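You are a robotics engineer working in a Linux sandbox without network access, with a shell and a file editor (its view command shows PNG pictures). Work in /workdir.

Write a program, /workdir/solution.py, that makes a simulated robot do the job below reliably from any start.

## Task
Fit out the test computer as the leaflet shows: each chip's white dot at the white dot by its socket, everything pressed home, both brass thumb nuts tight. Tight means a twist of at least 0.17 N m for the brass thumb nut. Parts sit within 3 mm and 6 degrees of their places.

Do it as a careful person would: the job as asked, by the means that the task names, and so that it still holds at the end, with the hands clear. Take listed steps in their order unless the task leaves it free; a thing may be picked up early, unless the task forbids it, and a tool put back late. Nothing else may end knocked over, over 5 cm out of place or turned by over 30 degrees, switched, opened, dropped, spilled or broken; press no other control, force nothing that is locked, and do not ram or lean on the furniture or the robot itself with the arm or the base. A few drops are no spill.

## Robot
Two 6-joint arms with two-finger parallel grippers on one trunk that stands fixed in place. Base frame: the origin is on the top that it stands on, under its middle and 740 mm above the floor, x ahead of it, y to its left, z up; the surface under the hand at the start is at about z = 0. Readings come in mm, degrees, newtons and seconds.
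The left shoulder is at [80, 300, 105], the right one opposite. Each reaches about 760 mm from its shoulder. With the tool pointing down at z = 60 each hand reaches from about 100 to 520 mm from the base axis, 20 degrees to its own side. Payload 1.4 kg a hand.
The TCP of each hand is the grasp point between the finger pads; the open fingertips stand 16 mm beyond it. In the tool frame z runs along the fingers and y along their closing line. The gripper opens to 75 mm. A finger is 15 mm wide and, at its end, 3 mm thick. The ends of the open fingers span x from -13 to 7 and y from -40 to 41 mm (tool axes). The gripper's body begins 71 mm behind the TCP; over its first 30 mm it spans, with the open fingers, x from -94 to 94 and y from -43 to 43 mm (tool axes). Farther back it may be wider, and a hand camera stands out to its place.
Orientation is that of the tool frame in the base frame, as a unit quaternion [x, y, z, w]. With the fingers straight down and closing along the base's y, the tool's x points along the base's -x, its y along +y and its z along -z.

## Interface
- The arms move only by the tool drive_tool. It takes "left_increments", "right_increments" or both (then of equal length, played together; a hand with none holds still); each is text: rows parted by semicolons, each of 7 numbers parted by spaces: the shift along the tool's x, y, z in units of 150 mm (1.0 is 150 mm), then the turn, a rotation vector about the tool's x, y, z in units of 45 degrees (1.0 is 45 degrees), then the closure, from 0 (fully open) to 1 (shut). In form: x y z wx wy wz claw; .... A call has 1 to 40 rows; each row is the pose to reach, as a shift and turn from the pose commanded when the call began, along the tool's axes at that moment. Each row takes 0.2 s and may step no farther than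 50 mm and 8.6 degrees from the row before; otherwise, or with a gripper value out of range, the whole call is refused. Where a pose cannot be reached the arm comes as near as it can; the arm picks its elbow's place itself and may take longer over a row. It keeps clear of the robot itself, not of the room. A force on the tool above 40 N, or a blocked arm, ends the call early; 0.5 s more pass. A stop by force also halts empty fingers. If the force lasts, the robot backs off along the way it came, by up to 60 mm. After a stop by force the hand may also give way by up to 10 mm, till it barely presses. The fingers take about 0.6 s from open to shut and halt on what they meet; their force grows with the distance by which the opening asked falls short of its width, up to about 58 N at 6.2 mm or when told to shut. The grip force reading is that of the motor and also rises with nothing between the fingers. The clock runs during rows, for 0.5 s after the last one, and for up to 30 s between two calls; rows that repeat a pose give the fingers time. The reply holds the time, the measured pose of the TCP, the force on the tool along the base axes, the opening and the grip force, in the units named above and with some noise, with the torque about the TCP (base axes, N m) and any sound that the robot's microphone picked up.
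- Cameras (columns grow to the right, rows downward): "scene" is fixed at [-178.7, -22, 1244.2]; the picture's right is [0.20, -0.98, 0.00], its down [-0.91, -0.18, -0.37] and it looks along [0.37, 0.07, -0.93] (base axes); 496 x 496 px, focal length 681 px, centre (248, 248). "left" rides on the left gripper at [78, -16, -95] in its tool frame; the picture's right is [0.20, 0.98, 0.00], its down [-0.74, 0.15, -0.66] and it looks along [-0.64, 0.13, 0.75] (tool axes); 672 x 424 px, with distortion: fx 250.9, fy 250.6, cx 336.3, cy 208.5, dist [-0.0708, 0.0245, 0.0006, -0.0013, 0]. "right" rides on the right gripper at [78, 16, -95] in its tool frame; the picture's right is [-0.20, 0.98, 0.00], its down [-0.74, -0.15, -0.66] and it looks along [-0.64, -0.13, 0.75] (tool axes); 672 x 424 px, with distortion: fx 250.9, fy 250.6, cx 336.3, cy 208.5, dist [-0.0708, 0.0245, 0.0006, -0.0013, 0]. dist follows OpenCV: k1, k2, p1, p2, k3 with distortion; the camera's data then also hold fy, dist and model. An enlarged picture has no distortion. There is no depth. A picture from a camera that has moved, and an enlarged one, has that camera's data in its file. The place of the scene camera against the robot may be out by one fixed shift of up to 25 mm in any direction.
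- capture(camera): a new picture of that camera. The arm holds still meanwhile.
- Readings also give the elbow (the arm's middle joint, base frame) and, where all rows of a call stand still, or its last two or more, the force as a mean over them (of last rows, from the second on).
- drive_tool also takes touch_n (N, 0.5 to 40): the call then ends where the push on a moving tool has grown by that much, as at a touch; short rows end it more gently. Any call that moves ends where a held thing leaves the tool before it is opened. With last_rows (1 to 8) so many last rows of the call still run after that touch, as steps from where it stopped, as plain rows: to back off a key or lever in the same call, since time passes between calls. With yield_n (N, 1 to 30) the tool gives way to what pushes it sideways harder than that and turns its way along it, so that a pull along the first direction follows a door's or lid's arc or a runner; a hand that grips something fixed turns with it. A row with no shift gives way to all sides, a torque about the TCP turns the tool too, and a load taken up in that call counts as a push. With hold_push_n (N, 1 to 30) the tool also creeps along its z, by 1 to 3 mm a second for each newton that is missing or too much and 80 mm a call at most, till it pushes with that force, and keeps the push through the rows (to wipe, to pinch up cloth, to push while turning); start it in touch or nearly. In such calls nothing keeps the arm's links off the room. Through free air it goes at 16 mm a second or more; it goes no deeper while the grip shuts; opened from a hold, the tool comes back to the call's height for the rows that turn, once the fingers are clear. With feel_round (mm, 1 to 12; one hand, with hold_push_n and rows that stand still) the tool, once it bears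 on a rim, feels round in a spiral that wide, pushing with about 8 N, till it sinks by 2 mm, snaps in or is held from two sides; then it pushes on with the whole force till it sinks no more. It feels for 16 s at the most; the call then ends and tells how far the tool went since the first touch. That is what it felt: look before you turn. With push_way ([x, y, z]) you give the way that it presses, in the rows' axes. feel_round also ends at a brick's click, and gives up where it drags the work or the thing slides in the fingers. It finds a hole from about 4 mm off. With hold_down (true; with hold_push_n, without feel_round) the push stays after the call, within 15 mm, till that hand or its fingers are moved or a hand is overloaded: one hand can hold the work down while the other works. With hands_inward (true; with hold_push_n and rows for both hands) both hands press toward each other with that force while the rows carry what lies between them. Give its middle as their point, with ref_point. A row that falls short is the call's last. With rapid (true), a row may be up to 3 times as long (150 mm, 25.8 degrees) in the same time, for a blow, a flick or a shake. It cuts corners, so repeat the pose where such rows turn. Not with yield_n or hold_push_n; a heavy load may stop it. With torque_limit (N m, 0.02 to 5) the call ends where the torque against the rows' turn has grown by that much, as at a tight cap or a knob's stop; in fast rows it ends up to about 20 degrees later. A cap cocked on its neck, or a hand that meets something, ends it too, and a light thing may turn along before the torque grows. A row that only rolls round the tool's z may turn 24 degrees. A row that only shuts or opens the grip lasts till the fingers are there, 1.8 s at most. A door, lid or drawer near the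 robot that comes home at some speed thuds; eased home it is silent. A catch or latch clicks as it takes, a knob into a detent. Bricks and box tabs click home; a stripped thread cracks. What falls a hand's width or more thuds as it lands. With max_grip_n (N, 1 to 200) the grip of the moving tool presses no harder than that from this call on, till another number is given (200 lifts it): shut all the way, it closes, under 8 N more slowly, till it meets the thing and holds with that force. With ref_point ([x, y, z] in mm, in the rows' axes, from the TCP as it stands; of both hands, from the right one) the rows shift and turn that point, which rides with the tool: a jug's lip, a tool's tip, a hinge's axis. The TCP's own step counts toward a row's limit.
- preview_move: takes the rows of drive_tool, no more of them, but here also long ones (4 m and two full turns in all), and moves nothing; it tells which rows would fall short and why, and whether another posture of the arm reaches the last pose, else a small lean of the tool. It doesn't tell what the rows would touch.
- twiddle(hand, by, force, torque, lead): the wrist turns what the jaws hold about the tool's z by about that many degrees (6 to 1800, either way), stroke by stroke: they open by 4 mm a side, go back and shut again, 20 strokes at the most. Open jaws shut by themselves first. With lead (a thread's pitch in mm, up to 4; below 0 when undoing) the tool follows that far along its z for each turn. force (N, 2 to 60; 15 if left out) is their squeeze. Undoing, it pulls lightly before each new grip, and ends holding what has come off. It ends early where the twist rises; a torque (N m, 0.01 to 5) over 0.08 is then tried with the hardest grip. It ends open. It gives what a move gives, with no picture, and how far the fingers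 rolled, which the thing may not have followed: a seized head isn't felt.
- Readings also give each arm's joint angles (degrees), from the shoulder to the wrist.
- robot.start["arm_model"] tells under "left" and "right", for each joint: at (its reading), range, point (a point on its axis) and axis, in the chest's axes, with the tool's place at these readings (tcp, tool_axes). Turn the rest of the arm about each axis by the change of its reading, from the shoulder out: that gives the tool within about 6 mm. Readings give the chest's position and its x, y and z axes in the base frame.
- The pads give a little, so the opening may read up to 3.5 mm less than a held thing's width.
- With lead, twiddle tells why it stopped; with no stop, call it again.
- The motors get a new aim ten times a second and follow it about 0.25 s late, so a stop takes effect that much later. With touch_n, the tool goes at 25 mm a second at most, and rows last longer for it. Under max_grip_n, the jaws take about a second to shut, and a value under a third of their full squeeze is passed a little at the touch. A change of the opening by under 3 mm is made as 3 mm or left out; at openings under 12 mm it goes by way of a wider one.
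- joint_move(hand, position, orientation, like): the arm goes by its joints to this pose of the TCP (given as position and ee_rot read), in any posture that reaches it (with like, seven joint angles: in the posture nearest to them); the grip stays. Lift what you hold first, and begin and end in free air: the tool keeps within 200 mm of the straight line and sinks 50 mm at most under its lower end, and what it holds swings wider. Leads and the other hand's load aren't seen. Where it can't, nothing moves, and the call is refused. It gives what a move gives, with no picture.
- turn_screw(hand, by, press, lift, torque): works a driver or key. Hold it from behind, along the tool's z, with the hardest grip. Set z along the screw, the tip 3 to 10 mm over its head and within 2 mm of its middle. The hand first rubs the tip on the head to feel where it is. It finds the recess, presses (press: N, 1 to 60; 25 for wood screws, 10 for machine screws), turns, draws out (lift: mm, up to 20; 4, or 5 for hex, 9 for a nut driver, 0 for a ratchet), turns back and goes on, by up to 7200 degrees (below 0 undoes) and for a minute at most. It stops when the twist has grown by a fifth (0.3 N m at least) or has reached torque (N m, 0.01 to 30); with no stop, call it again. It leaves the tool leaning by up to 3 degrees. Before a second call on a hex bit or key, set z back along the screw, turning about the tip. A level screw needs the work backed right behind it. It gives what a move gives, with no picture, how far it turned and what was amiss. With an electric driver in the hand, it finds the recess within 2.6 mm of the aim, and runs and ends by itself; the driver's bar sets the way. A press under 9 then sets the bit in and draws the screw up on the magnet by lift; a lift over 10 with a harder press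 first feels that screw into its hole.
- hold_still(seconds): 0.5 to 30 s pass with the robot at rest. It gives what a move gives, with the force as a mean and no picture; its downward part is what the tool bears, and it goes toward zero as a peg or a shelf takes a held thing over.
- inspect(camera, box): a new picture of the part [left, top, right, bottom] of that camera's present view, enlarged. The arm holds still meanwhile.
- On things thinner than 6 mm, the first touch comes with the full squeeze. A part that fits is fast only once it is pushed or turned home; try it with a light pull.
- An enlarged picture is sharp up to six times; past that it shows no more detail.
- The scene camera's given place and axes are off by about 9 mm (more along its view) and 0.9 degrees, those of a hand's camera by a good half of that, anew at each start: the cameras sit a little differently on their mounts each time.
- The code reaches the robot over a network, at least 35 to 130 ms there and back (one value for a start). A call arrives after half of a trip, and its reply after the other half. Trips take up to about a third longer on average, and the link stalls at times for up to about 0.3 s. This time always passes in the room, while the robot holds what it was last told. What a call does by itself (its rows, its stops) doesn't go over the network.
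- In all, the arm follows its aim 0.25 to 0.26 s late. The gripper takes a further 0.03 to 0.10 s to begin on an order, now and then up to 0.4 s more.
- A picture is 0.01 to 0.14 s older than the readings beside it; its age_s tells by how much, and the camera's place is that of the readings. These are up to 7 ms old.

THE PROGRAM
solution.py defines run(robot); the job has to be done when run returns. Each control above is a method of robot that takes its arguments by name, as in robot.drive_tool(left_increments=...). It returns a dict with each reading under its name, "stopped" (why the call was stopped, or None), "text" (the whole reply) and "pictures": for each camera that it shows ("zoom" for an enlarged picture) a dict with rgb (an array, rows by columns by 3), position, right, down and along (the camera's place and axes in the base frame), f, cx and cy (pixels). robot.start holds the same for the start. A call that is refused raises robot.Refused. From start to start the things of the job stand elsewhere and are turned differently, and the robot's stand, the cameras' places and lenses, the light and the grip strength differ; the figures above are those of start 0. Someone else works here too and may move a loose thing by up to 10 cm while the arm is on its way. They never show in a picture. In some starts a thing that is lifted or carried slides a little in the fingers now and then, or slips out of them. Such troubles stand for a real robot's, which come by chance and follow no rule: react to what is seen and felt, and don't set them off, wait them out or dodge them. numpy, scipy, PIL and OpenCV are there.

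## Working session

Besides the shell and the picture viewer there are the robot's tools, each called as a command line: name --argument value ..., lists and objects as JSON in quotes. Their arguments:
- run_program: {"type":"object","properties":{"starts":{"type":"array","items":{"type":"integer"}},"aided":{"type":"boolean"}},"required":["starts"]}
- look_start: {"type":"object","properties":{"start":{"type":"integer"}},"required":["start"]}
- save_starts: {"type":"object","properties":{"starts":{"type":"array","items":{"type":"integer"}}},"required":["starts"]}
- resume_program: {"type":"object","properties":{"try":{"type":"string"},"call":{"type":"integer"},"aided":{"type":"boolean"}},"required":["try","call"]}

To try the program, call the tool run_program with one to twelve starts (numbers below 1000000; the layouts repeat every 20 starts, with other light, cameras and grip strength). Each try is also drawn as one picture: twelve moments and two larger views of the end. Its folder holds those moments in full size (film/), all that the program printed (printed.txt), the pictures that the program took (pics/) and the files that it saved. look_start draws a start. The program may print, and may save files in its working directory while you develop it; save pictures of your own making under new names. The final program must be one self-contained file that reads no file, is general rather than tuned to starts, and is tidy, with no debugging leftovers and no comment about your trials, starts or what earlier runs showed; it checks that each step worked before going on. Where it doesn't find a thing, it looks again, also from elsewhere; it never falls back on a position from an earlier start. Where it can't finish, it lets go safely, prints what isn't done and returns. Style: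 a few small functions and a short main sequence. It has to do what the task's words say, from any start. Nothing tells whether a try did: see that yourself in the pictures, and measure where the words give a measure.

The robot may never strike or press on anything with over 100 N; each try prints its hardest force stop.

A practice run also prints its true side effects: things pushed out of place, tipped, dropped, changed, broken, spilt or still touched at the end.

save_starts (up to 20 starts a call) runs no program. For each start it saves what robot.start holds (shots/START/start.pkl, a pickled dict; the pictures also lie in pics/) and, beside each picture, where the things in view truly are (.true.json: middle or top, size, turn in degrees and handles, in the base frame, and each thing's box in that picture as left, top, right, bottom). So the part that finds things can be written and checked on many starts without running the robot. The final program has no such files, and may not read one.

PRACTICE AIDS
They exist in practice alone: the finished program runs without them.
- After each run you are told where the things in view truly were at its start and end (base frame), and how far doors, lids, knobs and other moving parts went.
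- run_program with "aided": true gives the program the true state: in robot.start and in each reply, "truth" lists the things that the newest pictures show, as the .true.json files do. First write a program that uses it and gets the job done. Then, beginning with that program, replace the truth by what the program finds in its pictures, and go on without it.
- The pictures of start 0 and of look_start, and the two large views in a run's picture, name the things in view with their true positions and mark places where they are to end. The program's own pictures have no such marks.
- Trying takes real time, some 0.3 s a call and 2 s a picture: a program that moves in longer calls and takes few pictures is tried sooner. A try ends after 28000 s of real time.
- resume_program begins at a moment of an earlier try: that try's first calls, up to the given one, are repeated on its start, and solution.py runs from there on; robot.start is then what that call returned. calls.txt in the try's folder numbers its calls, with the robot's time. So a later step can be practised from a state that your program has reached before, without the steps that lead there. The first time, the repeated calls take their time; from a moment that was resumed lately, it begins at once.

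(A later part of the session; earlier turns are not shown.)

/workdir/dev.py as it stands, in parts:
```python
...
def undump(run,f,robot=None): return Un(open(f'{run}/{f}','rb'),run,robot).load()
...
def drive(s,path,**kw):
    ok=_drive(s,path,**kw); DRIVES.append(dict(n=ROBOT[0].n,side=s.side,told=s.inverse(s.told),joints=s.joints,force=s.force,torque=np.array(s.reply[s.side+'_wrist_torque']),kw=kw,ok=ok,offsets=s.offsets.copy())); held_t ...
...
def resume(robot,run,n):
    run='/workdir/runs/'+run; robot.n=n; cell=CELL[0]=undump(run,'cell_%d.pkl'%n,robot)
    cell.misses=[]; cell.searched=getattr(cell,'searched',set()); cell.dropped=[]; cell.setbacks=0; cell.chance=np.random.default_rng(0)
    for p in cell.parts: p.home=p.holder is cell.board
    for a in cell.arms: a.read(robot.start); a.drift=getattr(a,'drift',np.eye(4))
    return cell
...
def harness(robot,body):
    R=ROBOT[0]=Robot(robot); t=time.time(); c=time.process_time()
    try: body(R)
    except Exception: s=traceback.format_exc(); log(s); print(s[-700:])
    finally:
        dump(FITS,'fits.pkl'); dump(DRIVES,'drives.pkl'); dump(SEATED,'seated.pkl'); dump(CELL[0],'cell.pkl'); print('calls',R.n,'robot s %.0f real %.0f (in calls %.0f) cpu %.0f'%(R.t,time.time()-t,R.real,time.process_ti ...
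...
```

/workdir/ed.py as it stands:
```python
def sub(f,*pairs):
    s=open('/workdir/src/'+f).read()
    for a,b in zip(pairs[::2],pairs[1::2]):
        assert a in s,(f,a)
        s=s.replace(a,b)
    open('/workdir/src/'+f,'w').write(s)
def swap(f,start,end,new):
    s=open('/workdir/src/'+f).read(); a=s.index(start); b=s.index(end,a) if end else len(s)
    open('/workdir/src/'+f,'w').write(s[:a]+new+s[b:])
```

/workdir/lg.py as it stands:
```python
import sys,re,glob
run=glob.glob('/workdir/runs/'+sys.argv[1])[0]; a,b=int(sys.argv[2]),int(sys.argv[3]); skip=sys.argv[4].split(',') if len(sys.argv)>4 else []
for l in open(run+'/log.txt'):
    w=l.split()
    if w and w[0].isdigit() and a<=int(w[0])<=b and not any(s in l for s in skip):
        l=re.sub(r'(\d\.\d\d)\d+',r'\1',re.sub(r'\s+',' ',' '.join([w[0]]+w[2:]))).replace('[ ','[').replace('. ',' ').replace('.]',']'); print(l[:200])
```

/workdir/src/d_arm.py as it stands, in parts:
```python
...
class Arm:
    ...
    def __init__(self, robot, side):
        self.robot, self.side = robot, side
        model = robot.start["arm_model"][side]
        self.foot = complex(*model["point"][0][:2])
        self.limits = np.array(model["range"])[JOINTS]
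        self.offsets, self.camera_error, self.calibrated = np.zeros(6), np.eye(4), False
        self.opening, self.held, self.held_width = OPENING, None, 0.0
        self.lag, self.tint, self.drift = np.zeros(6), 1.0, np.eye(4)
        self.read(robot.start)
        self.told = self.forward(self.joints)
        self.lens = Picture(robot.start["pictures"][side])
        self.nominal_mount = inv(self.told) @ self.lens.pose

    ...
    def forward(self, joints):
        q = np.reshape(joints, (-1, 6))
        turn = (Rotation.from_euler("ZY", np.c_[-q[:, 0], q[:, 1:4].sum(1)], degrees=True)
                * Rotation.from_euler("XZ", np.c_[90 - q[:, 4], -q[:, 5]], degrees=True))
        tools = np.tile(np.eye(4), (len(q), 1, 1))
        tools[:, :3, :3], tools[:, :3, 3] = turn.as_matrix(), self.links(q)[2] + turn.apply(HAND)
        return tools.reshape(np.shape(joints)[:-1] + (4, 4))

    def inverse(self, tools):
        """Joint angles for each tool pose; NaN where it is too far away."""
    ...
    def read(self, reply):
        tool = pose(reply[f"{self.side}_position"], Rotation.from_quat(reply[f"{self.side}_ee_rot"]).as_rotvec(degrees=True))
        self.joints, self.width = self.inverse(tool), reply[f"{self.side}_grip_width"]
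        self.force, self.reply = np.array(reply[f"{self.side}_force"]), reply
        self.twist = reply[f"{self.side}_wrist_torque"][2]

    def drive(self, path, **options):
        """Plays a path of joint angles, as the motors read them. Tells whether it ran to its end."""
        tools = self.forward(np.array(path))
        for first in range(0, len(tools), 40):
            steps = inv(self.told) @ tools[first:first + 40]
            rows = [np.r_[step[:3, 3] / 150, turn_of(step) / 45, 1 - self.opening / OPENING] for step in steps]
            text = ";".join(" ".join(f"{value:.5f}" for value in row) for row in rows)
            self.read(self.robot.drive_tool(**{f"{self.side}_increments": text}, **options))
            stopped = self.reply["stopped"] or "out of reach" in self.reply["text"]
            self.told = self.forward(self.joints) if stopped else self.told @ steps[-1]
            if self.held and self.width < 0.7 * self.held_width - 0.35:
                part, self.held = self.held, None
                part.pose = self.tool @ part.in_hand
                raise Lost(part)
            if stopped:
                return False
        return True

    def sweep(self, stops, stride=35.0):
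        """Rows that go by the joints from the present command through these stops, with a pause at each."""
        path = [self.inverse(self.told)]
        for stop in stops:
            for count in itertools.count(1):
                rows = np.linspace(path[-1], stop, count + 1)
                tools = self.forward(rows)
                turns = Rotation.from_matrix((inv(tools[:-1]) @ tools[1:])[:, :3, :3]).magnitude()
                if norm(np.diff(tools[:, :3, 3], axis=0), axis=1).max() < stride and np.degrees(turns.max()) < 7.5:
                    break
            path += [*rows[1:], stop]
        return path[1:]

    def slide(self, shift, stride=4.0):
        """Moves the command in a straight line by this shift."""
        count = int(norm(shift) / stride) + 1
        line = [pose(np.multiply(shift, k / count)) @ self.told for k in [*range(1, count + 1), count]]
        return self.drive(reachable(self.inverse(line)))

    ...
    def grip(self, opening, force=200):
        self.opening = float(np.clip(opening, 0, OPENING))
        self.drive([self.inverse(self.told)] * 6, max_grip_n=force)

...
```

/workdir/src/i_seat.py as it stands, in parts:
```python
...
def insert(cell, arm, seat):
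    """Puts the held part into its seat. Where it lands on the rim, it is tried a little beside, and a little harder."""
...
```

```bash
cd /workdir && python lg.py 070_start71 385 412 | cut -c1-330; sed -n 1,140p src/e_plan.py
```

```text
385 held [8 -7 1] tilt 3 est 1 w 17.7 F [0 0.4 1.6]
386 held [9 -6 0] tilt 3 est 0 w 17.7 F [0.5 1.4 0.7]
387 held [9 -6 1] tilt 3 est 0 w 17.7 F [1.3 3 -2.5]
388 fit#236 sight BOARD 0.78 n=582 [-0.3 -0.8 -0.3 -0.1 0.1 -0.1] 0.8s
388 fit#237 see_held fuse 0.51 n=115 [0.1 -0.1 -0.1 0.1 -0 -0.1] 0.5s
388 fit#238 see_held fuse 0.54 n=111 [0.4 -0.1 -0.2 0.1 -0.6 -0 ] 1.4s
388 miss [0.06 -1.27 1.13 -0.31 0.09 -0.18] in hand [0.09 -0.11 -0.09 0.06 -0 -0.06]
389 held [9 -6 -0] tilt 3 est 0 w 17.7 F [0.2 1.3 0.1]
390 held [9 -6 -0] tilt 3 est 0 w 17.7 F [-0.3 1.4 1.3]
391 fit#239 sight BOARD 0.75 n=536 [-0.2 0 -0 0 -0.1 -0.1] 0.5s
391 fit#240 see_held fuse 0.66 n=135 [0.1 -0 -0.1 0 -0.1 -0 ] 0.3s
391 fit#241 see_held fuse 0.68 n=133 [0.3 -0 -0.2 0 -0.6 -0 ] 0.5s
391 miss [-0.09 0.12 -0.59 0.25 0.06 0.19] in hand [0.09 -0.05 -0.06 0.03 -0.06 -0.04]
392 held [9 -7 2] tilt 3 est 1 w 17.7 F [-1.4 0.9 11.3]
393 held [13 -6 3] tilt 2 est 1 w 17.7 F [-2.7 0.3 17.1]
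394 held [9 -6 0] tilt 2 est 0 w 17.7 F [-1.2 2.1 4.6]
395 REPLY drive_tool {} | None | left hand out of reach, approached as far as the arm can: row 17 (row 17: the arm would meet the robot's body; short by 6.0 mm and 1.0 degrees) / left joints allow a t
395 held [15 -7 5] tilt 2 est 2 w 17.7 F [-1.1 0.1 21.2]
396 held [13 -7 4] tilt 2 est 2 w 17.7 F [-2.6 -0.8 21.1]
397 fit#242 sight BOARD 0.71 n=564 [-5 1 -5.4 0.2 1.3 0.1] 0.3s
397 fit#243 see_held fuse 0.60 n=71 [0.3 -0.1 -0 0.1 -0 -0.1] 0.1s
397 fit#244 see_held fuse 0.61 n=70 [0.6 -0.1 -0.1 0.1 -1.2 -0.1] 0.4s
397 pushed 20 0.46 7.95 [-0.13 -0.15 0.46 -0.24 0.23 -0.36] [-2.6 -0.8 21.1]
400 fit#245 sight BOARD 0.64 n=363 [4.7 0.9 5 -0 -0.9 0.2] 3.7s
404 fit#246 sight BOARD 0.68 n=467 [-2.1 0.4 -0.7 0.2 0.5 0 ] 0.6s
404 fit#247 seated 6
404 seen at seat 0.90 0.67 1.26 [1.06 -0.07 0.55 -2.09 -3.54 1.21]
404 CHECKPOINT
404 STEP 6 fuse
404 MOVE fuse left False DRAG 32.31 [-49.59 405.7 0.05 -0.32 0.05 40.48] [65.78 23.94] tilt 29.68 [12.91 1.19 20.92]
406 TROUBLE Trouble('the arm was stopped on its way')
408 MOVE fuse left False DRAG 32.31 [-49.59 405.7 0.05 -0.32 0.05 40.48] [65.78 23.94] tilt 29.68 [12.91 1.19 20.92]
410 TROUBLE Trouble('the arm was stopped on its way')
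412 MOVE fuse left False DRAG 32.31 [-49.59 405.7 0.05 -0.32 0.05 40.48] [65.78 23.94] tilt 29.68 [12.91 1.19 20.92]


# ---------------------------------------------------------------- keeping clear

MARGINS = np.array([1, 4, 12, 42])
MAP_CORNER, MAP_SIZE = np.array([-300, -700]), (1100, 1700)
TUCKED = (-20, 85, 70)
PARKED = np.array([0, *TUCKED, 90, 0.0])
SHOWING, WATCHING = np.array([42, 15, 70, 80, 90, 0.0]), np.array([-45, -20, 85, 78, 90, 0.0])    # for the left arm to show, the right to watch
TIP_SKIN = {side: skin(finger(side)[:1], 2) for side in (-1, 1)}
FINGER_SKIN = {side: skin([(np.concatenate([corners for corners, _ in finger(side)[1:]]), BLACK)], 7) for side in (-1, 1)}
BODY_SKIN = skin(PALM + WRIST, 8)
# The left hand's core and one of its fingers, as the robot itself keeps them off its bases and arms.
CORE_SKIN = skin([box(71, -19, -117, -84, 27, 8, BLACK), box(-46, 0, -90, -74, 82, 63, BLACK)], 20)
JAW_SKIN = skin([box(-42, 8, -67, -51, 83, 15, BLACK), box(-18, 1.5, -27, -8, 32, 3, BLACK)], 20)


class Relief:
    """The height of whatever stands on the table, widened by each of the margins."""

    def __init__(self, things):
        solids = [carry(thing.pose, corners) for thing in things for corners in thing.shape.corners]
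        heights = np.zeros(MAP_SIZE, np.float32)
        for corners in sorted(solids, key=lambda corners: corners[:, 2].max()):
            outline = cv2.convexHull(np.rint(16 * (corners[:, :2] - MAP_CORNER)[:, ::-1]).astype(np.int32))
            cv2.fillConvexPoly(heights, outline, corners[:, 2].max(), shift=4)
        self.maps = np.array([cv2.dilate(heights, np.ones((2 * m - 1,) * 2, np.uint8)) + m - 1 for m in MARGINS])

    def intrusion(self, points, level):
        """How deep the deepest of each set of points lies within the margin of that level."""
        x, y = np.moveaxis(np.clip(np.rint(points[..., :2] - MAP_CORNER).astype(int), 0, np.subtract(MAP_SIZE, 1)), -1, 0)
        return np.maximum(self.maps[level, x, y] - points[..., 2], 0).max(-1)


def distance(points, a, b):
    """From the nearest of each set of points to the line from a to b."""
    share = np.clip(((points - a) * (b - a)).sum(-1) / ((b - a) ** 2).sum(-1), 0, 1)
    return norm(points - a - share[..., None] * (b - a), axis=-1).min(-1)


def placed(tools, points):
    return points @ tools[:, :3, :3].transpose(0, 2, 1) + tools[:, None, :3, 3]


def elbow_room(arm, joints, opening):
    """For each set of true joint angles: by how much the hand stays off the bases and its own upper arm, truly and as read."""
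    jaw, both = JAW_SKIN + (0, opening / 2, 0), np.r_[joints, joints - arm.offsets]
    hand = placed(arm.forward(both), np.r_[CORE_SKIN, jaw, jaw * (1, -1, 1)] * (1, np.sign(arm.foot.imag), 1))
    ground = arm.foot + 22 * np.exp(-1j * np.radians(both[:, :1]))
    shoulder = np.stack([ground.real, ground.imag, np.full(ground.shape, SHOULDER[1])], -1)
    room = [norm(np.maximum(abs(abs(hand) - (58, 300, 0)) - (39, 102, 61), 0), axis=2).min(1) - 7,
            norm(hand - shoulder, axis=2).min(1) - 54, distance(hand, shoulder, arm.links(both)[0][:, None]) - 38]
    return np.reshape(room, (6, -1)).min(0)


def intrusion(arm, joints, relief, opening, load=None, wide=False):
    """For each set of true joint angles: how deep hand, load or arm reach into the relief, or into the room
    that is kept round this arm and round the other one, which is parked. Fingertips and load count five times."""
    tools, (elbow, wrist, centre, motor) = arm.forward(joints), arm.links(joints)
    tips, rest = (np.concatenate([part[side] + (0, side * opening / 2, 0) for side in (-1, 1)]) for part in (TIP_SKIN, FINGER_SKIN))
    fine, hand = placed(tools, tips if load is None else np.r_[tips, load]), placed(tools, np.r_[rest, BODY_SKIN])
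    bones = np.stack([elbow + (0, 33, 0), *np.linspace(elbow, wrist, 5), centre, motor], 1)
    depths = [5 * relief.intrusion(fine, np.where(wide, 2, 0)[..., None]), relief.intrusion(hand, np.where(wide, 2, 1)[..., None]),
              relief.intrusion(bones, 3), np.where(wide, 12, 1) - elbow_room(arm, joints, opening)]
    other = np.array([*[(arm.foot.real, arm.foot.imag, z) for z in (0, SHOULDER[1])], *arm.links(PARKED)[:3],
                      *carry(arm.forward(PARKED), [(40, 0, -100), (0, 0, 0)])]) * (1, -1, 1)
    for a, b in zip(other, other[1:]):
        depths += [78 - distance(hand[:, ::12], a, b), 120 - distance(bones, a, b)]
    return np.max(depths, 0)


def lifted(arm, tools, height):
    """Tool poses raised by this height; close to the arm's base they also draw away from it, between the fingers."""
    out, along = (tools[..., :3, 3] - (arm.foot.real, arm.foot.imag, 0)) * (1, 1, 0), np.cross(tools[..., :3, 1], (0, 0, 1))
    radius, moved = norm(out, axis=-1), np.array(tools)
    moved[..., :3, 3] += height * (along * ((along * out).sum(-1) / radius * np.clip((150 - radius) / 40, 0, 1))[..., None] + (0, 0, 1))
    return moved


def above(arm, joints, height):
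    """The posture that lifts the tool by this height, as nearly as the joints allow."""
    higher = arm.inverse(lifted(arm, arm.forward(joints), height))
    higher = np.where(np.isnan(higher).any(-1, keepdims=True), joints - (0, height / 8, 0, 0, 0, 0), higher)
    return np.clip(higher, arm.limits[:, 0] + arm.offsets + 2, arm.limits[:, 1] + arm.offsets - 2)


def detours(arm, joints):
    """Ways out from a posture, each a list of stops: straight up, then folded back, swung aside or tucked in high."""
    ways = []
    for higher in [joints] + [above(arm, joints, height) for height in (25, 60, 110)]:
        ways += [[higher], [higher, higher - (0, 12, 0, 0, 0, 0)], [higher, np.r_[joints[0], TUCKED, joints[4:]]]]
    aside = [[higher, higher + (swing, 0, 0, 0, 0, 0), np.r_[joints[0] + swing, TUCKED, joints[4:]]] for swing in (-25, 25)]
    return ways + aside + [[higher, np.r_[joints[0], TUCKED, 90, 0]]]


def route(arm, goal, relief, load=None):
    """Stops, as true joint angles, on a clear way to the goal."""
    start, opening = arm.joints + arm.offsets, max(arm.width, arm.opening)
    ends = arm.forward(np.array([start, goal]))[:, :3, 3]

    @functools.cache
    def fault(a, b):
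        joints = np.linspace(a, b, int(abs(np.subtract(b, a) * (1, 1, 1, 0.6, 0.5, 0.4)).max() / 1.5) + 2)
        away = norm(arm.forward(joints)[:, None, :3, 3] - ends, axis=2).min(1)
        near = np.minimum(intrusion(arm, joints, relief, opening, load, away > 45), 4)[away > 6].sum()
        return near and near / 20 + np.minimum(intrusion(arm, joints, relief, opening, load), 4)[away > 6].sum()

    ways = [[start, *out, *back[::-1], goal] for out in detours(arm, start) for back in detours(arm, goal)]
    least, best = 8 + 8 * min(intrusion(arm, start[None], relief, arm.width, load)[0], 4), None
    for way in sorted(ways, key=lambda way: abs(np.diff(way, axis=0))[:, :4].max(1).sum()):
        legs = [(tuple(a), tuple(b)) for a, b in zip(way, way[1:]) if abs(b - a).max() > 1e-6]
        if all(total < least for total in itertools.accumulate(fault(*leg) for leg in legs)):
            least, best = sum(fault(*leg) for leg in legs), [np.array(b) for _, b in legs]
            if least == 0:
                break
    if best is None:
        raise Trouble("there is no clear way")
    return best or [goal]


def viewpoints(arm, target, distances, relief):
    """True joint angles from which the camera sees the target above the fingers, and its lines of sight."""
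    sight, tools = arm.mount[:3, :3] @ (0, -0.243, 0.97), []
    for bearing, dip, bank, reach in itertools.product(range(0, 360, 20), (40, 55, 70, 85), (-20, 0, 20), distances):
        tool = flat(0, 0, 0, bearing) @ pose(turn=(bank, 0, 0)) @ pose(turn=(0, 180 + dip - 63, 0))
        tool[:3, 3] = target - tool[:3, :3] @ (arm.mount[:3, 3] + reach * sight)
        tools.append(tool)
    joints = arm.inverse(np.array(tools))
    rows = np.flatnonzero(arm.slack(joints) > 4)
    rows = rows[intrusion(arm, joints[rows], relief, OPENING, wide=True) == 0] if len(rows) else rows
    return joints[rows], np.array(tools)[rows, :3, :3] @ sight


def back_off(arm, height):
    arm.drive(arm.sweep([above(arm, arm.inverse(arm.told), height)], 4))
```

```bash
cd /workdir && grep -n "REPLY" runs/070_start71/log.txt | cut -c1-600 | head; sed -n 400,412p runs/070_start71/calls.txt | cut -c1-300; grep -h "MOVE fuse" runs/066_start*[13]1/log.txt runs/065_start*[13]1/log.txt 2>/dev/null | cut -c1-200
```

```text
273: 191    381   REPLY drive_tool {} | stopped in row 6 (left hand): the force on the tool passed its limit at 40 N (the readings are from after the stop); the commanded pose is now the measured one | left joints allow a turn about the tool's z of: [80.0, -170.0] / stops so far: 1, the hardest at 40 N
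503: 395    744   REPLY drive_tool {} | None | left hand out of reach, approached as far as the arm can: row 17 (row 17: the arm would meet the robot's body; short by 6.0 mm and 1.0 degrees) / left joints allow a turn about the tool's z of: [10.0, 0.0] / stops so far: 1, the hardest at 40 N
400 750.0 s inspect
401 753.2 s drive_tool
402 754.5 s drive_tool
403 756.6 s drive_tool
404 756.6 s inspect
405 762.1 s drive_tool
406 766.5 s drive_tool
407 768.4 s drive_tool
408 770.6 s drive_tool
409 775.7 s drive_tool
410 776.8 s drive_tool
411 778.8 s drive_tool
412 781.0 s drive_tool
 283    570 MOVE fuse left False DRAG 6.867291245388242 [ 125.5   238.84   -0.19   -0.64   -0.09 -179.05] [ 12.16 -68.94] tilt -0.4325285494837052 [ 7.45  3.06 20.57]
 299    603 MOVE fuse left True grip 5.709317891012613 [132.1  178.75  -0.17   0.02  -0.02 178.94] [49.53 34.88] tilt -1.4033418597069752e-14 [-1.   0.  16.3]
 354    696 MOVE fuse left False grip 12.818197774350931 [ 445.27  328.3    -0.26   -0.48   -0.04 -164.87] [-338.56 -353.71] tilt -29.999999999999996 [ 8.24 -0.   17.66]
 374    736 MOVE fuse left False DRAG 6.014670922914231 [ 443.85  329.35    0.19   -3.46    5.38 -162.93] [-6.08 34.47] tilt -4.612550117867963 [11.52  0.53 20.55]
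 391    773 MOVE fuse left False grip 15.592625221669298 [ 433.4   356.47   -0.13   -0.92   -0.18 -164.81] [-326.69 -381.88] tilt -29.999999999999996 [ 3.24 -0.   17.66]
 408    808 MOVE fuse left False DRAG 4.859564530875647 [ 433.89  355.5    -0.24   -0.86   -0.21 -165.05] [-12.16  68.94] tilt -0.06871051435747318 [ 8.46 -0.98 20.65]
 426    854 MOVE fuse left False grip 14.247446198884784 [ 422.22  416.36   -0.25   -0.85   -0.6  -166.95] [-315.52 -441.78] tilt -20.000000000000018 [ 1.15 -0.   17.73]
 445    898 MOVE fuse left True grip 10.214850209140103 [106.71 -25.42   0.     0.     0.    60.  ] [ 74.92 239.04] tilt -1.4033418597069752e-14 [-1.   0.  16.3]
 532   1054 MOVE fuse left False DRAG 24.043140360831888 [-47.35 407.45  -0.17  -0.06  -0.18  40.4 ] [26.81 22.5 ] tilt 29.50751470026298 [ 8.84  4.78 20.91]
 537   1086 MOVE fuse left False DRAG 24.043140360831888 [-47.35 407.45  -0.17  -0.06  -0.18  40.4 ] [26.81 22.5 ] tilt 29.50751470026298 [ 8.84  4.78 20.91]
 558   1124 MOVE fuse left False grip 12.838656255851184 [-25.58 425.94  -0.23  -0.12  -0.38  39.26] [ 132.28 -451.35] tilt 10.0 [ 6.99  0.   16.93]
 574   1165 MOVE fuse left True grip 4.498059842316424 [106.71 -25.42   0.     0.     0.   -60.  ] [ 76.53 197.07] tilt -1.4033418597069752e-14 [ 1.   0.  16.3]
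```

```bash
cd /workdir && python -c "
from dev import *
D=undump('runs/070_start71','drives.pkl')
for d in D:
    if 403<=d['n']<=412: print(d['n'],d['side'],d['told'].round(1),d['joints'].round(1),d['ok'],d['force'])
c=undump('runs/070_start71','cell_404.pkl'); a=c.arms[0]; print(a.limits.T,a.offsets)
for d in undump('runs/066_start31','drives.pkl'):
    if 532<=d['n']<=541: print(d['n'],d['side'],d['told'].round(1),d['joints'].round(1),d['ok'],d['force'])
"; python lg.py 066_start31 532 545 | cut -c1-300
```

```text
403 left [ 56.2 -10.1 119.5  79.4 107.2  54.6] [ 56.3  -5.7 126.9  78.3 103.9  53.9] True [-0.2  3.2 -1.6]
405 left [ 56.2 -10.1 119.5  79.4 107.2  54.6] [ 56.3  -5.2 126.8  78.4 104.   53.7] True [ 0.   1.9 -0.5]
406 left [-85.9  -5.7 134.   76.6 112.2 -72.6] [-87.1  -7.6 129.9  76.6 121.7 -70.3] True [0.3 1.7 0.4]
407 left [-85.9  -5.7 134.   76.6 112.2 -72.6] [-87.1  -7.8 129.8  76.7 121.6 -70.5] True [1.2 1.1 0.2]
408 left [-85.9  -7.9 129.8  83.  112.2 -72.6] [-86.4 -10.  126.3  82.8 121.4 -69.6] True [-1.1 -0.1 -0.7]
409 left [-85.9  -7.9 129.8  83.  112.2 -72.6] [-86.2  -9.8 126.2  83.  121.4 -69.2] True [-0.9 -0.6 -0.3]
410 left [-85.9  -5.7 134.   76.6 112.2 -72.6] [-87.3  -8.3 130.   76.6 121.5 -70.5] True [ 1.1 -0.4  0.3]
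411 left [-85.9  -5.7 134.   76.6 112.2 -72.6] [-87.5  -8.3 130.1  76.4 121.4 -70.8] True [1.  0.5 0.3]
412 left [-85.9  -7.9 129.8  83.  112.2 -72.6] [-86.3  -9.6 126.2  83.1 121.4 -69.5] True [-1.3  0.7 -0.8]
[[-148.  -88.    2.  -88.    2. -118.]
 [ 173.  118.  175.   88.  178.  118.]] [-2.32 -0.28  0.75  2.34  0.99 -0.29]Traceback (most recent call last):
  File "<string>", line 7, in <module>
    for d in undump('runs/066_start31','drives.pkl'):
             ~~~~~~^^^^^^^^^^^^^^^^^^^^^^^^^^^^^^^^^
  File "/workdir/dev.py", line 51, in undump
    def undump(run,f,robot=None): return Un(open(f'{run}/{f}','rb'),run,robot).load()
                                            ~~~~^^^^^^^^^^^^^^^^^^^
FileNotFoundError: [Errno 2] No such file or directory: 'runs/066_start31/drives.pkl'
Traceback (most recent call last):
  File "/workdir/lg.py", line 2, in <module>
    run=glob.glob('/workdir/runs/'+sys.argv[1])[0]; a,b=int(sys.argv[2]),int(sys.argv[3]); skip=sys.argv[4].split(',') if len(sys.argv)>4 else []
        ~~~~~~~~~~~~~~~~~~~~~~~~~~~~~~~~~~~~~~~^^^
IndexError: list index out of range
```

```bash
cd /workdir && grep -h "out of reach" runs/0[56]*/log.txt runs/070*/log.txt | grep REPLY | cut -c40-260 | sort | uniq | shuf -n 12 --random-source=dev.py; grep -l "out of reach, app" runs/06*/log.txt runs/070*/log.txt | wc -l; ls -d runs/06* runs/070* | wc -l
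cat > solution.py <<'E'
import sys; sys.path.insert(0,'/workdir')
from dev import *
def body(robot):
    cell=resume(robot,'070_start71',305); a=cell.arms[0]; s=robot.start
    print(s['text'][:900])
    print(a.joints)
    try:
        r=robot.joint_move(hand='left',position=s['left_position'],orientation=s['left_ee_rot'],like=s['left_joint angles'])
        print(r['text'][:1200]); a.told=a.forward(a.joints); a.read(r); print(r['t']-s['t'],a.joints,a.force)
    except robot.Refused as e: print('refused',e)
    a.grip(30); a.slide((0,0,40)); print(a.inverse(a.told),a.joints)
    a.drive(a.sweep([PARKED])); print(a.inverse(a.told),a.joints)
def run(robot): harness(robot,body)
E
```

```text
ip_n': 200} | None | right hand out of reach, approached as far as the arm can: row 1 (row 1: the arm can't take that pose from this posture; short by 0.0 mm and 4.0 degrees) / right joints allow a turn about the tool's z
e | left hand out of reach, approached as far as the arm can: row 1 (row 1: the arm would meet the robot's body; short by 4.0 mm and 1.0 degrees) / left joints allow a turn about the tool's z of: [0.0, -110.0]
e | left hand out of reach, approached as far as the arm can: row 4 (row 4: the arm would meet the robot's body; short by 5.0 mm and 1.0 degrees) / left joints allow a turn about the tool's z of: [0.0, -120.0]
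e | left hand out of reach, approached as far as the arm can: row 2 (row 2: the arm would meet the robot's body; short by 6.0 mm and 0.0 degrees) / left joints allow a turn about the tool's z of: [0.0, -120.0]
e | left hand out of reach, approached as far as the arm can: row 3 (row 3: the arm would meet the robot's body; short by 4.0 mm and 0.0 degrees) / left joints allow a turn about the tool's z of: [0.0, -100.0] / stops so 
e | left hand out of reach, approached as far as the arm can: row 3 (row 3: joint 4 at its end (1 is at the shoulder); short by 7.0 mm and 0.0 degrees) / left joints allow a turn about the tool's z of: [90.0, -20.0]
e | left hand out of reach, approached as far as the arm can: row 4 (row 4: the arm would meet the robot's body; short by 4.0 mm and 1.0 degrees) / left joints allow a turn about the tool's z of: [10.0, 0.0]
e | left hand out of reach, approached as far as the arm can: row 16 (row 16: the arm would meet the robot's body; short by 5.0 mm and 1.0 degrees) / left joints allow a turn about the tool's z of: [10.0, 0.0]
ip_n': 200} | None | left hand out of reach, approached as far as the arm can: row 1 (row 1: the arm can't take that pose from this posture; short by 0.0 mm and 3.0 degrees) / left joints allow a turn about the tool's z o
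e | left hand out of reach, approached as far as the arm can: row 5 (row 5: the arm would meet the robot's body; short by 5.0 mm and 5.0 degrees) / left joints allow a turn about the tool's z of: [130.0, -130.0]
e | left hand out of reach, approached as far as the arm can: row 3 (row 3: the arm would meet the robot's body; short by 5.0 mm and 0.0 degrees) / left joints allow a turn about the tool's z of: [10.0, 0.0]
e | left hand out of reach, approached as far as the arm can: row 2 (row 2: the arm would meet the robot's body; short by 4.0 mm and 0.0 degrees) / left joints allow a turn about the tool's z of: [0.0, -10.0]
5
85
```

resume_program --try "runs/070_start71" --call 395 --aided true

```text
start 71: the program ran to its end; ended at 753 s after 4 calls; force stops 1, the hardest at 40 N; side effects: none; picture: runs/071_start71/film.png
truly, at the start (base frame, mm): card clamp bar middle [83.0, 100.0, 4.0], turned 127.0 degrees; processor chip middle [172.0, 376.0, 16.0], turned -83.0 degrees; video chip middle [257.0, 427.0, 16.0], turned 97.0 degrees; test rom chip middle [164.0, 449.0, 16.0], turned 97.0 degrees; test rom chip middle [209.0, 448.0, 16.0], turned -83.0 degrees; clock chip middle [217.0, 380.0, 18.0], turned -83.0 degrees; heat sink middle [413.0, 299.0, 6.0], turned -165.0 degrees; blade fuse middle [-23.0, 412.0, 3.0], turned -52.0 degrees; blade fuse middle [126.0, 233.0, 3.0], turned 89.0 degrees; memory module middle [167.0, -54.0, 20.0], turned -108.0 degrees; memory module middle [194.0, -63.0, 20.0], turned -108.0 degrees; memory module middle [221.0, -71.0, 20.0], turned -108.0 degrees; memory module middle [247.0, -80.0, 20.0], turned -108.0 degrees; blue plug-in card middle [314.0, -101.0, 41.0], turned -108.0 degrees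; yellow plug-in card middle [346.0, -111.0, 41.0], turned -108.0 degrees; red plug-in card middle [281.0, -91.0, 41.0], turned -108.0 degrees
truly, at the end (base frame, mm): card clamp bar middle [83.0, 100.0, 4.0], turned 127.0 degrees; processor chip middle [227.0, 268.0, 20.0], turned -90.0 degrees; video chip middle [227.0, 196.0, 20.0], turned -90.0 degrees; test rom chip middle [227.0, 134.0, 20.0], turned -90.0 degrees; test rom chip middle [227.0, 83.0, 20.0], turned -90.0 degrees; heat sink middle [413.0, 299.0, 6.0], turned -165.0 degrees; blade fuse middle [-23.0, 412.0, 3.0], turned -52.0 degrees; blade fuse middle [189.0, 206.0, 26.0], turned 90.0 degrees; memory module middle [167.0, -54.0, 20.0], turned -108.0 degrees; memory module middle [194.0, -63.0, 20.0], turned -108.0 degrees; memory module middle [221.0, -71.0, 20.0], turned -108.0 degrees; memory module middle [247.0, -80.0, 20.0], turned -108.0 degrees; blue plug-in card middle [314.0, -101.0, 41.0], turned -108.0 degrees; yellow plug-in card middle [346.0, -111.0, 41.0], turned -108.0 degrees; red plug-in card middle [281.0, -91.0, 41.0], turned -108.0 degrees; brass thumb nut middle [403.0, 111.0, 7.0], turned -23.0 degrees
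t: 744.2
left_position: [171.7, 196.5, 46.8]
left_ee_rot: [-0.002, 0.975, -0.029, 0.218]
left_force: [-0.4, -0.5, 21.5]
left_wrist_torque: [0.16, -0.05, 0.02]
left_grip_width: 17.7
left_grasp_force: 41.7
left_joint angles: [49.2, -41.0, 0.0, 149.0, 52.3, 106.6, 46.6]
left_elbow: [-40.0, 416.0, 304.0]
left hand out of reach, approached as far as the arm can: row 17 (row 17: the arm would meet the robot's body; short by 6.0 mm and 1.0 degrees)
right_position: [310.5, -312.7, 307.9]
right_ee_rot: [0.009, 0.93, -0.018, 0.367]
right_force: [0.9, -0.1, -0.3]
right_wrist_torque: [0.02, 0.04, -0.02]
right_grip_width: 60.0
right_grasp_force: 0.0
right_joint angles: [-2.0, -21.1, 0.0, 84.9, 73.0, 91.0, -1.3]
right_elbow: [-15.1, -297.1, 351.0]
left joints allow a turn about the tool's z of: [10.0, 0.0]
chest position: [-0.1, -0.0, 104.7]
chest axes: [[1.0, 0.0, 0.0001], [0.0, 1.0, 0.0001], [-0.000
[ 49.15 -40.84 149.    52.3  106.59  46.51]
t: 745.1
left_position: [177.1, 195.5, 51.1]
left_ee_rot: [-0.005, 0.972, -0.031, 0.232]
left_force: [-1.5, 1.3, 4.7]
left_wrist_torque: [0.04, -0.05, 0.06]
left_grip_width: 17.7
left_grasp_force: 40.7
left_joint angles: [49.0, -41.2, 0.0, 148.5, 51.9, 107.6, 46.3]
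left_elbow: [-41.0, 416.0, 303.8]
right_position: [310.5, -312.7, 307.9]
right_ee_rot: [0.009, 0.93, -0.018, 0.367]
right_force: [0.8, 0.1, -0.1]
right_wrist_torque: [-0.03, 0.02, -0.07]
right_grip_width: 60.0
right_grasp_force: 0.0
right_joint angles: [-2.0, -21.1, 0.0, 84.9, 73.0, 91.0, -1.3]
right_elbow: [-15.1, -297.1, 351.0]
chest position: [-0.1, -0.0, 104.7]
chest axes: [[1.0, 0.0, 0.0], [0.0, 1.0, 0.0], [0.0, 0.0, 1.0]]
stops so far: 1, the hardest at 40 N
0.8999999999999773 [ 49.05 -41.21 148.5   51.83 107.64  46.36] [-1.5  1.3  4.7]
[ 49.15 -40.82 139.9   61.38 106.59  46.51] [ 48.99 -40.54 140.08  60.99 106.81  46.56]
[  0. -20.  85.  70.  90.   0.] [  0.05 -19.92  84.28  70.46  90.02   0.29]
calls 309 robot s 753 real 3 (in calls 3) cpu 0
```

```bash
cd /workdir && python - <<'E'
from ed import *
sub('d_arm.py','''            stopped = self.reply["stopped"] or "out of reach" in self.reply["text"]
            self.told = self.forward(self.joints) if stopped else self.told @ steps[-1]
''','''            stopped = self.reply["stopped"] or "out of reach" in self.reply["text"]
            self.told = self.forward(self.joints) if self.reply["stopped"] else self.told @ steps[-1]
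            if stopped or self.adrift:
                self.anchor()
''','''    def sweep(self, stops''','''    def anchor(self):
        """After a move that fell short, the command is not known exactly: it is set anew, to where the arm is."""
        tool, self.adrift = self.forward(self.joints), True
        position, orientation, like = (self.reply[f"{self.side}_{name}"] for name in ("position", "ee_rot", "joint angles"))
        with contextlib.suppress(self.robot.Refused):
            self.read(self.robot.joint_move(hand=self.side, position=position, orientation=orientation, like=like))
            self.told, self.adrift = tool, False

    def sweep(self, stops''','''        self.told = self.forward(self.joints)
        self.lens''','''        self.told, self.adrift = self.forward(self.joints), False
        self.lens''')
E
sed -i "s/a.drift=getattr(a,'drift',np.eye(4))/a.drift=getattr(a,'drift',np.eye(4)); a.adrift=False/" dev.py
grep -h REPLY runs/070*/log.txt | cut -c1-300; python -c "
from dev import *
for r in sorted(glob.glob('runs/070*')):
    D=undump(r,'drives.pkl')
    for s in ('left',):
        e=np.array([d['joints']-d['told'] for d in D if d['side']==s]); print(r[-2:],s,np.median(e[:60],0).round(1),np.median(e[-200:],0).round(1))
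"; python lg.py 070_start78 108 146 | cut -c1-170
```

```text
 641   1312   REPLY drive_tool {} | stopped in row 8 (right hand): the arm was blocked; the commanded pose is now the measured one | right joints allow a turn about the tool's z of: [160.0, -80.0] / stops so far: 1
 760   1390   REPLY drive_tool {} | stopped in row 4 (left hand): the held thing left the tool; the commanded pose is now the measured one | left joints allow a turn about the tool's z of: [130.0, -110.0] / head pan, tilt: [29.7, 56.6]
 191    381   REPLY drive_tool {} | stopped in row 6 (left hand): the force on the tool passed its limit at 40 N (the readings are from after the stop); the commanded pose is now the measured one | left joints allow a turn about the tool's z of: [80.0, -170.0] / stops so far: 1, the hardest at 40 N
 395    744   REPLY drive_tool {} | None | left hand out of reach, approached as far as the arm can: row 17 (row 17: the arm would meet the robot's body; short by 6.0 mm and 1.0 degrees) / left joints allow a turn about the tool's z of: [10.0, 0.0] / stops so far: 1, the hardest at 40 N
 802   1477   REPLY drive_tool {} | stopped in row 15 (left hand): the force on the tool passed its limit at 40 N (the readings are from after the stop); the commanded pose is now the measured one | left joints allow a turn about the tool's z of: [10.0, -230.0] / head pan, tilt: [28.6, 50.1] / heard
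60 left [-0.  -0.3 -0.   0.1 -0.2 -0.1] [ 0.2 -0.2  0.7 -0.4 -0.3  0.5]
61 left [-0.  -0.2 -0.1  0.1 -0.1 -0.1] [ 0.  -0.  -0.   0.  -0.1 -0. ]
63 left [-0.1 -0.1 -0.1  0.1 -0.1 -0.2] [-0.1  0.  -0.1  0.  -0.1 -0. ]
66 left [-0.1 -0.1 -0.1  0.1 -0.1 -0.1] [ 0.1 -0.2  0.  -0.1 -0.2  0.1]
69 left [-0.1 -0.1 -0.1  0.1 -0.1 -0. ] [-0.1  0.3 -0.4 -0.  -0.1 -0.1]
70 left [ 0.  -0.2 -0.1  0.2 -0.1 -0.1] [ 0.1 -0.3 -0.   0.2 -0.1  0.2]
71 left [-0.1 -0.2 -0.1  0.2 -0.2 -0.1] [-0.  -0.1  0.1 -0.2 -0.3  0. ]
74 left [-0.1 -0.  -0.2  0.1 -0.1 -0.1] [-0.3 -0.  -0.1  0.1 -0.2 -0.2]
75 left [ 0.  -0.1 -0.2  0.2 -0.1 -0.1] [-0.1  0.1 -0.5  0.3 -0.1  0. ]
76 left [ 0.  -0.1 -0.1  0.  -0.  -0. ] [ 0.  -0.1  0.4 -0.5 -0.1 -0. ]
78 left [ 0.  -0.2 -0.1  0.1 -0.  -0. ] [-0.3  0.3  0.4 -0.  -0.4 -0. ]
79 left [-0.1 -0.1 -0.1  0.  -0.1 -0.1] [ 0.   0.1 -0.1 -0.1 -0.2  0.1]
108 held [18 -1 -1] tilt 0 est 0 w 15.4 F [-0.7 2.1 -1.3]
109 fit#106 sight BOARD 0.81 n=662 [-1.7 -2.1 0.7 0.2 0.2 -0.4] 0.3s
109 fit#107 see_held processor 0.77 n=109 [0.2 -0 -0 0 -0.4 -0 ] 0.1s
109 fit#108 see_held processor 0.81 n=110 [-0.1 -0.4 0.5 -0.3 -0.6 -0.8] 1.0s
109 miss [-0.96 -4.23 -7.82 0.31 0.21 -0.54] in hand [0.16 -0.05 -0.01 0.03 -0.39 -0.03]
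110 held [18 -1 -1] tilt 0 est 1 w 15.4 F [0.3 1 1.2]
111 held [19 -3 -0] tilt 1 est 1 w 15.4 F [-0.8 0.2 -0.4]
112 held [18 -2 -0] tilt 0 est 1 w 15.4 F [-0.2 -0.2 0.3]
113 fit#109 sight BOARD 0.87 n=611 [-0.3 0.4 -0.6 0 0 -0.1] 0.3s
113 fit#110 see_held processor 0.79 n=108 [0.2 -0.1 -0 -0 -0.4 0.1] 0.1s
113 fit#111 see_held processor 0.80 n=107 [0.4 -0.8 1 -0.8 -0.6 0.2] 1.1s
113 miss [-0.36 0.92 -0.5 -0.14 0.26 -0.13] in hand [0.2 -0.06 -0.01 -0.02 -0.45 0.09]
114 held [18 -2 -0] tilt 0 est 1 w 15.4 F [-0.8 -0.5 1.1]
115 fit#112 sight BOARD 0.85 n=609 [0.1 0.8 -0.1 0 0.1 0.2] 0.7s
115 fit#113 see_held processor 0.80 n=109 [0.2 -0.1 -0 0 -0.2 0.2] 0.1s
115 fit#114 see_held processor 0.81 n=110 [-0.3 0.4 -1.4 4.7 -0.4 -1.4] 2.2s
115 miss [-0.52 0.56 0.34 0.12 -0.14 -0.04] in hand [0.21 -0.05 -0.02 0 -0.24 0.16]
116 held [18 -3 -1] tilt 0 est 1 w 15.4 F [0.8 1 5 ]
117 held [19 -3 1] tilt 0 est 1 w 15.4 F [-1.4 -0.3 19.1]
118 held [18 -2 -1] tilt 0 est 1 w 15.4 F [1.4 0.3 4.5]
128 fit#115 sight BOARD 0.75 n=774 [0.1 -0.3 -0 0.1 0.2 0 ] 0.3s
130 fit#116 sight BOARD 0.87 n=903 [-0.8 -0.1 -0.3 -0 0.5 -0.2] 0.3s
130 fit#117 seated 0
130 seen at seat 0.83 3.15 1.85 [1.34 0.24 3.09 0.16 -1.07 -1.06]
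132 fit#118 sight BOARD 0.88 n=856 [0.4 -0.2 0.1 0.1 0.3 -0.2] 0.7s
132 fit#119 seated 0
132 seen at seat 0.84 3.11 1.83 [1.46 0.33 2.96 0.37 -1.04 -0.73]
135 fit#120 sight BOARD 0.75 n=830 [-1.9 -0.5 -0.2 0.1 0.4 0.1] 0.3s
141 fit#121 sight BOARD 0.75 n=746 [-0.1 -0.7 0.1 0.1 0 -0.2] 0.6s
143 fit#122 sight BOARD 0.85 n=1002 [-1.5 -0.1 -0.3 0.1 0.4 -0.2] 0.4s
143 fit#123 seated 1
143 seen at seat 0.90 3.56 1.91 [1.05 0.12 3.34 -0.51 -0.99 -1.86]
145 fit#124 sight BOARD 0.82 n=812 [-2.3 -0.6 0.1 0.1 0.2 -0.2] 0.3s
145 fit#125 seated 1
145 seen at seat 0.89 3.14 1.83 [1.53 0.24 2.96 0.42 -1.02 -0.63]
145 TROUBLE Trouble('the processor is not home')
```

```bash
cd /workdir && cat t71.py | head -40; for f in $(grep -l "held thing left" runs/0[4-7]*/log.txt); do grep -B400 -m3 "held thing left" $f | awk -v f=$f '/MOVE/{m=$4" "$5" "$6; mc=$1} /gripped/{g=$1} /held thing left/{print f, $1, m, "gripped@"g, $7,$8,$9,$10,$11}' ; done 2>/dev/null | cut -c6-140; ls -d runs/0[4-7]* | wc -l; grep -c gripped runs/0[4-7]*/log.txt | awk -F: '{s+=$2} END {print s" grips"}'
```

```text
import glob,re
for run in sorted(glob.glob('/workdir/runs/0[3-6]*')):
    try: L=open(run+'/log.txt').read().split('\n')
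    except: continue
    kind=None; ev=[]; n=0; t0=0; c0=0; last=''
    for i,l in enumerate(L):
        w=l.split()
        if len(w)<3: continue
        if w[2]=='MOVE': kind=w[3]; n+=1
        if w[2]=='gripped': t0=float(w[1]); c0=int(w[0])
        if w[2] in('gripped','SHOWN','miss','pushed','wipe','ran','stood','turned','tighten','seen'): last=w[2]
        if w[2]=='REPLY' and 'held thing left' in l: ev.append(f'OUT {kind}@{w[0]} +{int(w[0])-c0}c/{float(w[1])-t0:.0f}s after {last}')
        if w[2]=='SLID': ev.append(f'slid {kind}@{w[0]}+{int(w[0])-c0} {w[3]}/{w[4]}')
    if n>=4: print(run.split('/')[-1],n,'; '.join(ev)[:330])
056_start0/log.txt 372 fuse left True gripped@359 stopped in row 4 (left
060_start23/log.txt 899  gripped@ stopped in row 9 (left
060_start31/log.txt 1947  gripped@ stopped in row 8 (left
062_start23/log.txt 869 thumb nut left gripped@790 stopped in row 22 (left
062_start28/log.txt 341 fuse left True gripped@328 stopped in row 4 (left
063_start28/log.txt 318 fuse left True gripped@302 stopped in row 4 (left
064_start10/log.txt 181 ROM left True gripped@178 stopped in row 21 (left
064_start11/log.txt 1162 thumb nut left gripped@1052 stopped in row 30 (left
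064_start12/log.txt 903 thumb nut right gripped@811 | stopped in row 1
064_start12/log.txt 965 thumb nut right gripped@811 stopped in row 10 (right
064_start12/log.txt 972 thumb nut right gripped@811 stopped in row 17 (right
064_start14/log.txt 403 fuse left True gripped@387 stopped in row 4 (left
064_start15/log.txt 339 fuse left True gripped@270 stopped in row 3 (left
064_start9/log.txt 938 thumb nut right gripped@900 stopped in row 7 (right
066_start10/log.txt 639 memory module left gripped@630 stopped in row 1 (left
066_start11/log.txt 333 fuse left True gripped@313 stopped in row 3 (left
066_start14/log.txt 282 fuse left True gripped@269 stopped in row 4 (left
066_start16/log.txt 1119 thumb nut left gripped@966 stopped in row 5 (left
066_start16/log.txt 1133 thumb nut left gripped@966 stopped in row 5 (left
066_start16/log.txt 1256 thumb nut right gripped@1160 stopped in row 14 (left
066_start6/log.txt 318 fuse left True gripped@296 stopped in row 3 (left
070_start63/log.txt 760 thumb nut left gripped@758 stopped in row 4 (left
138
1378 grips
```

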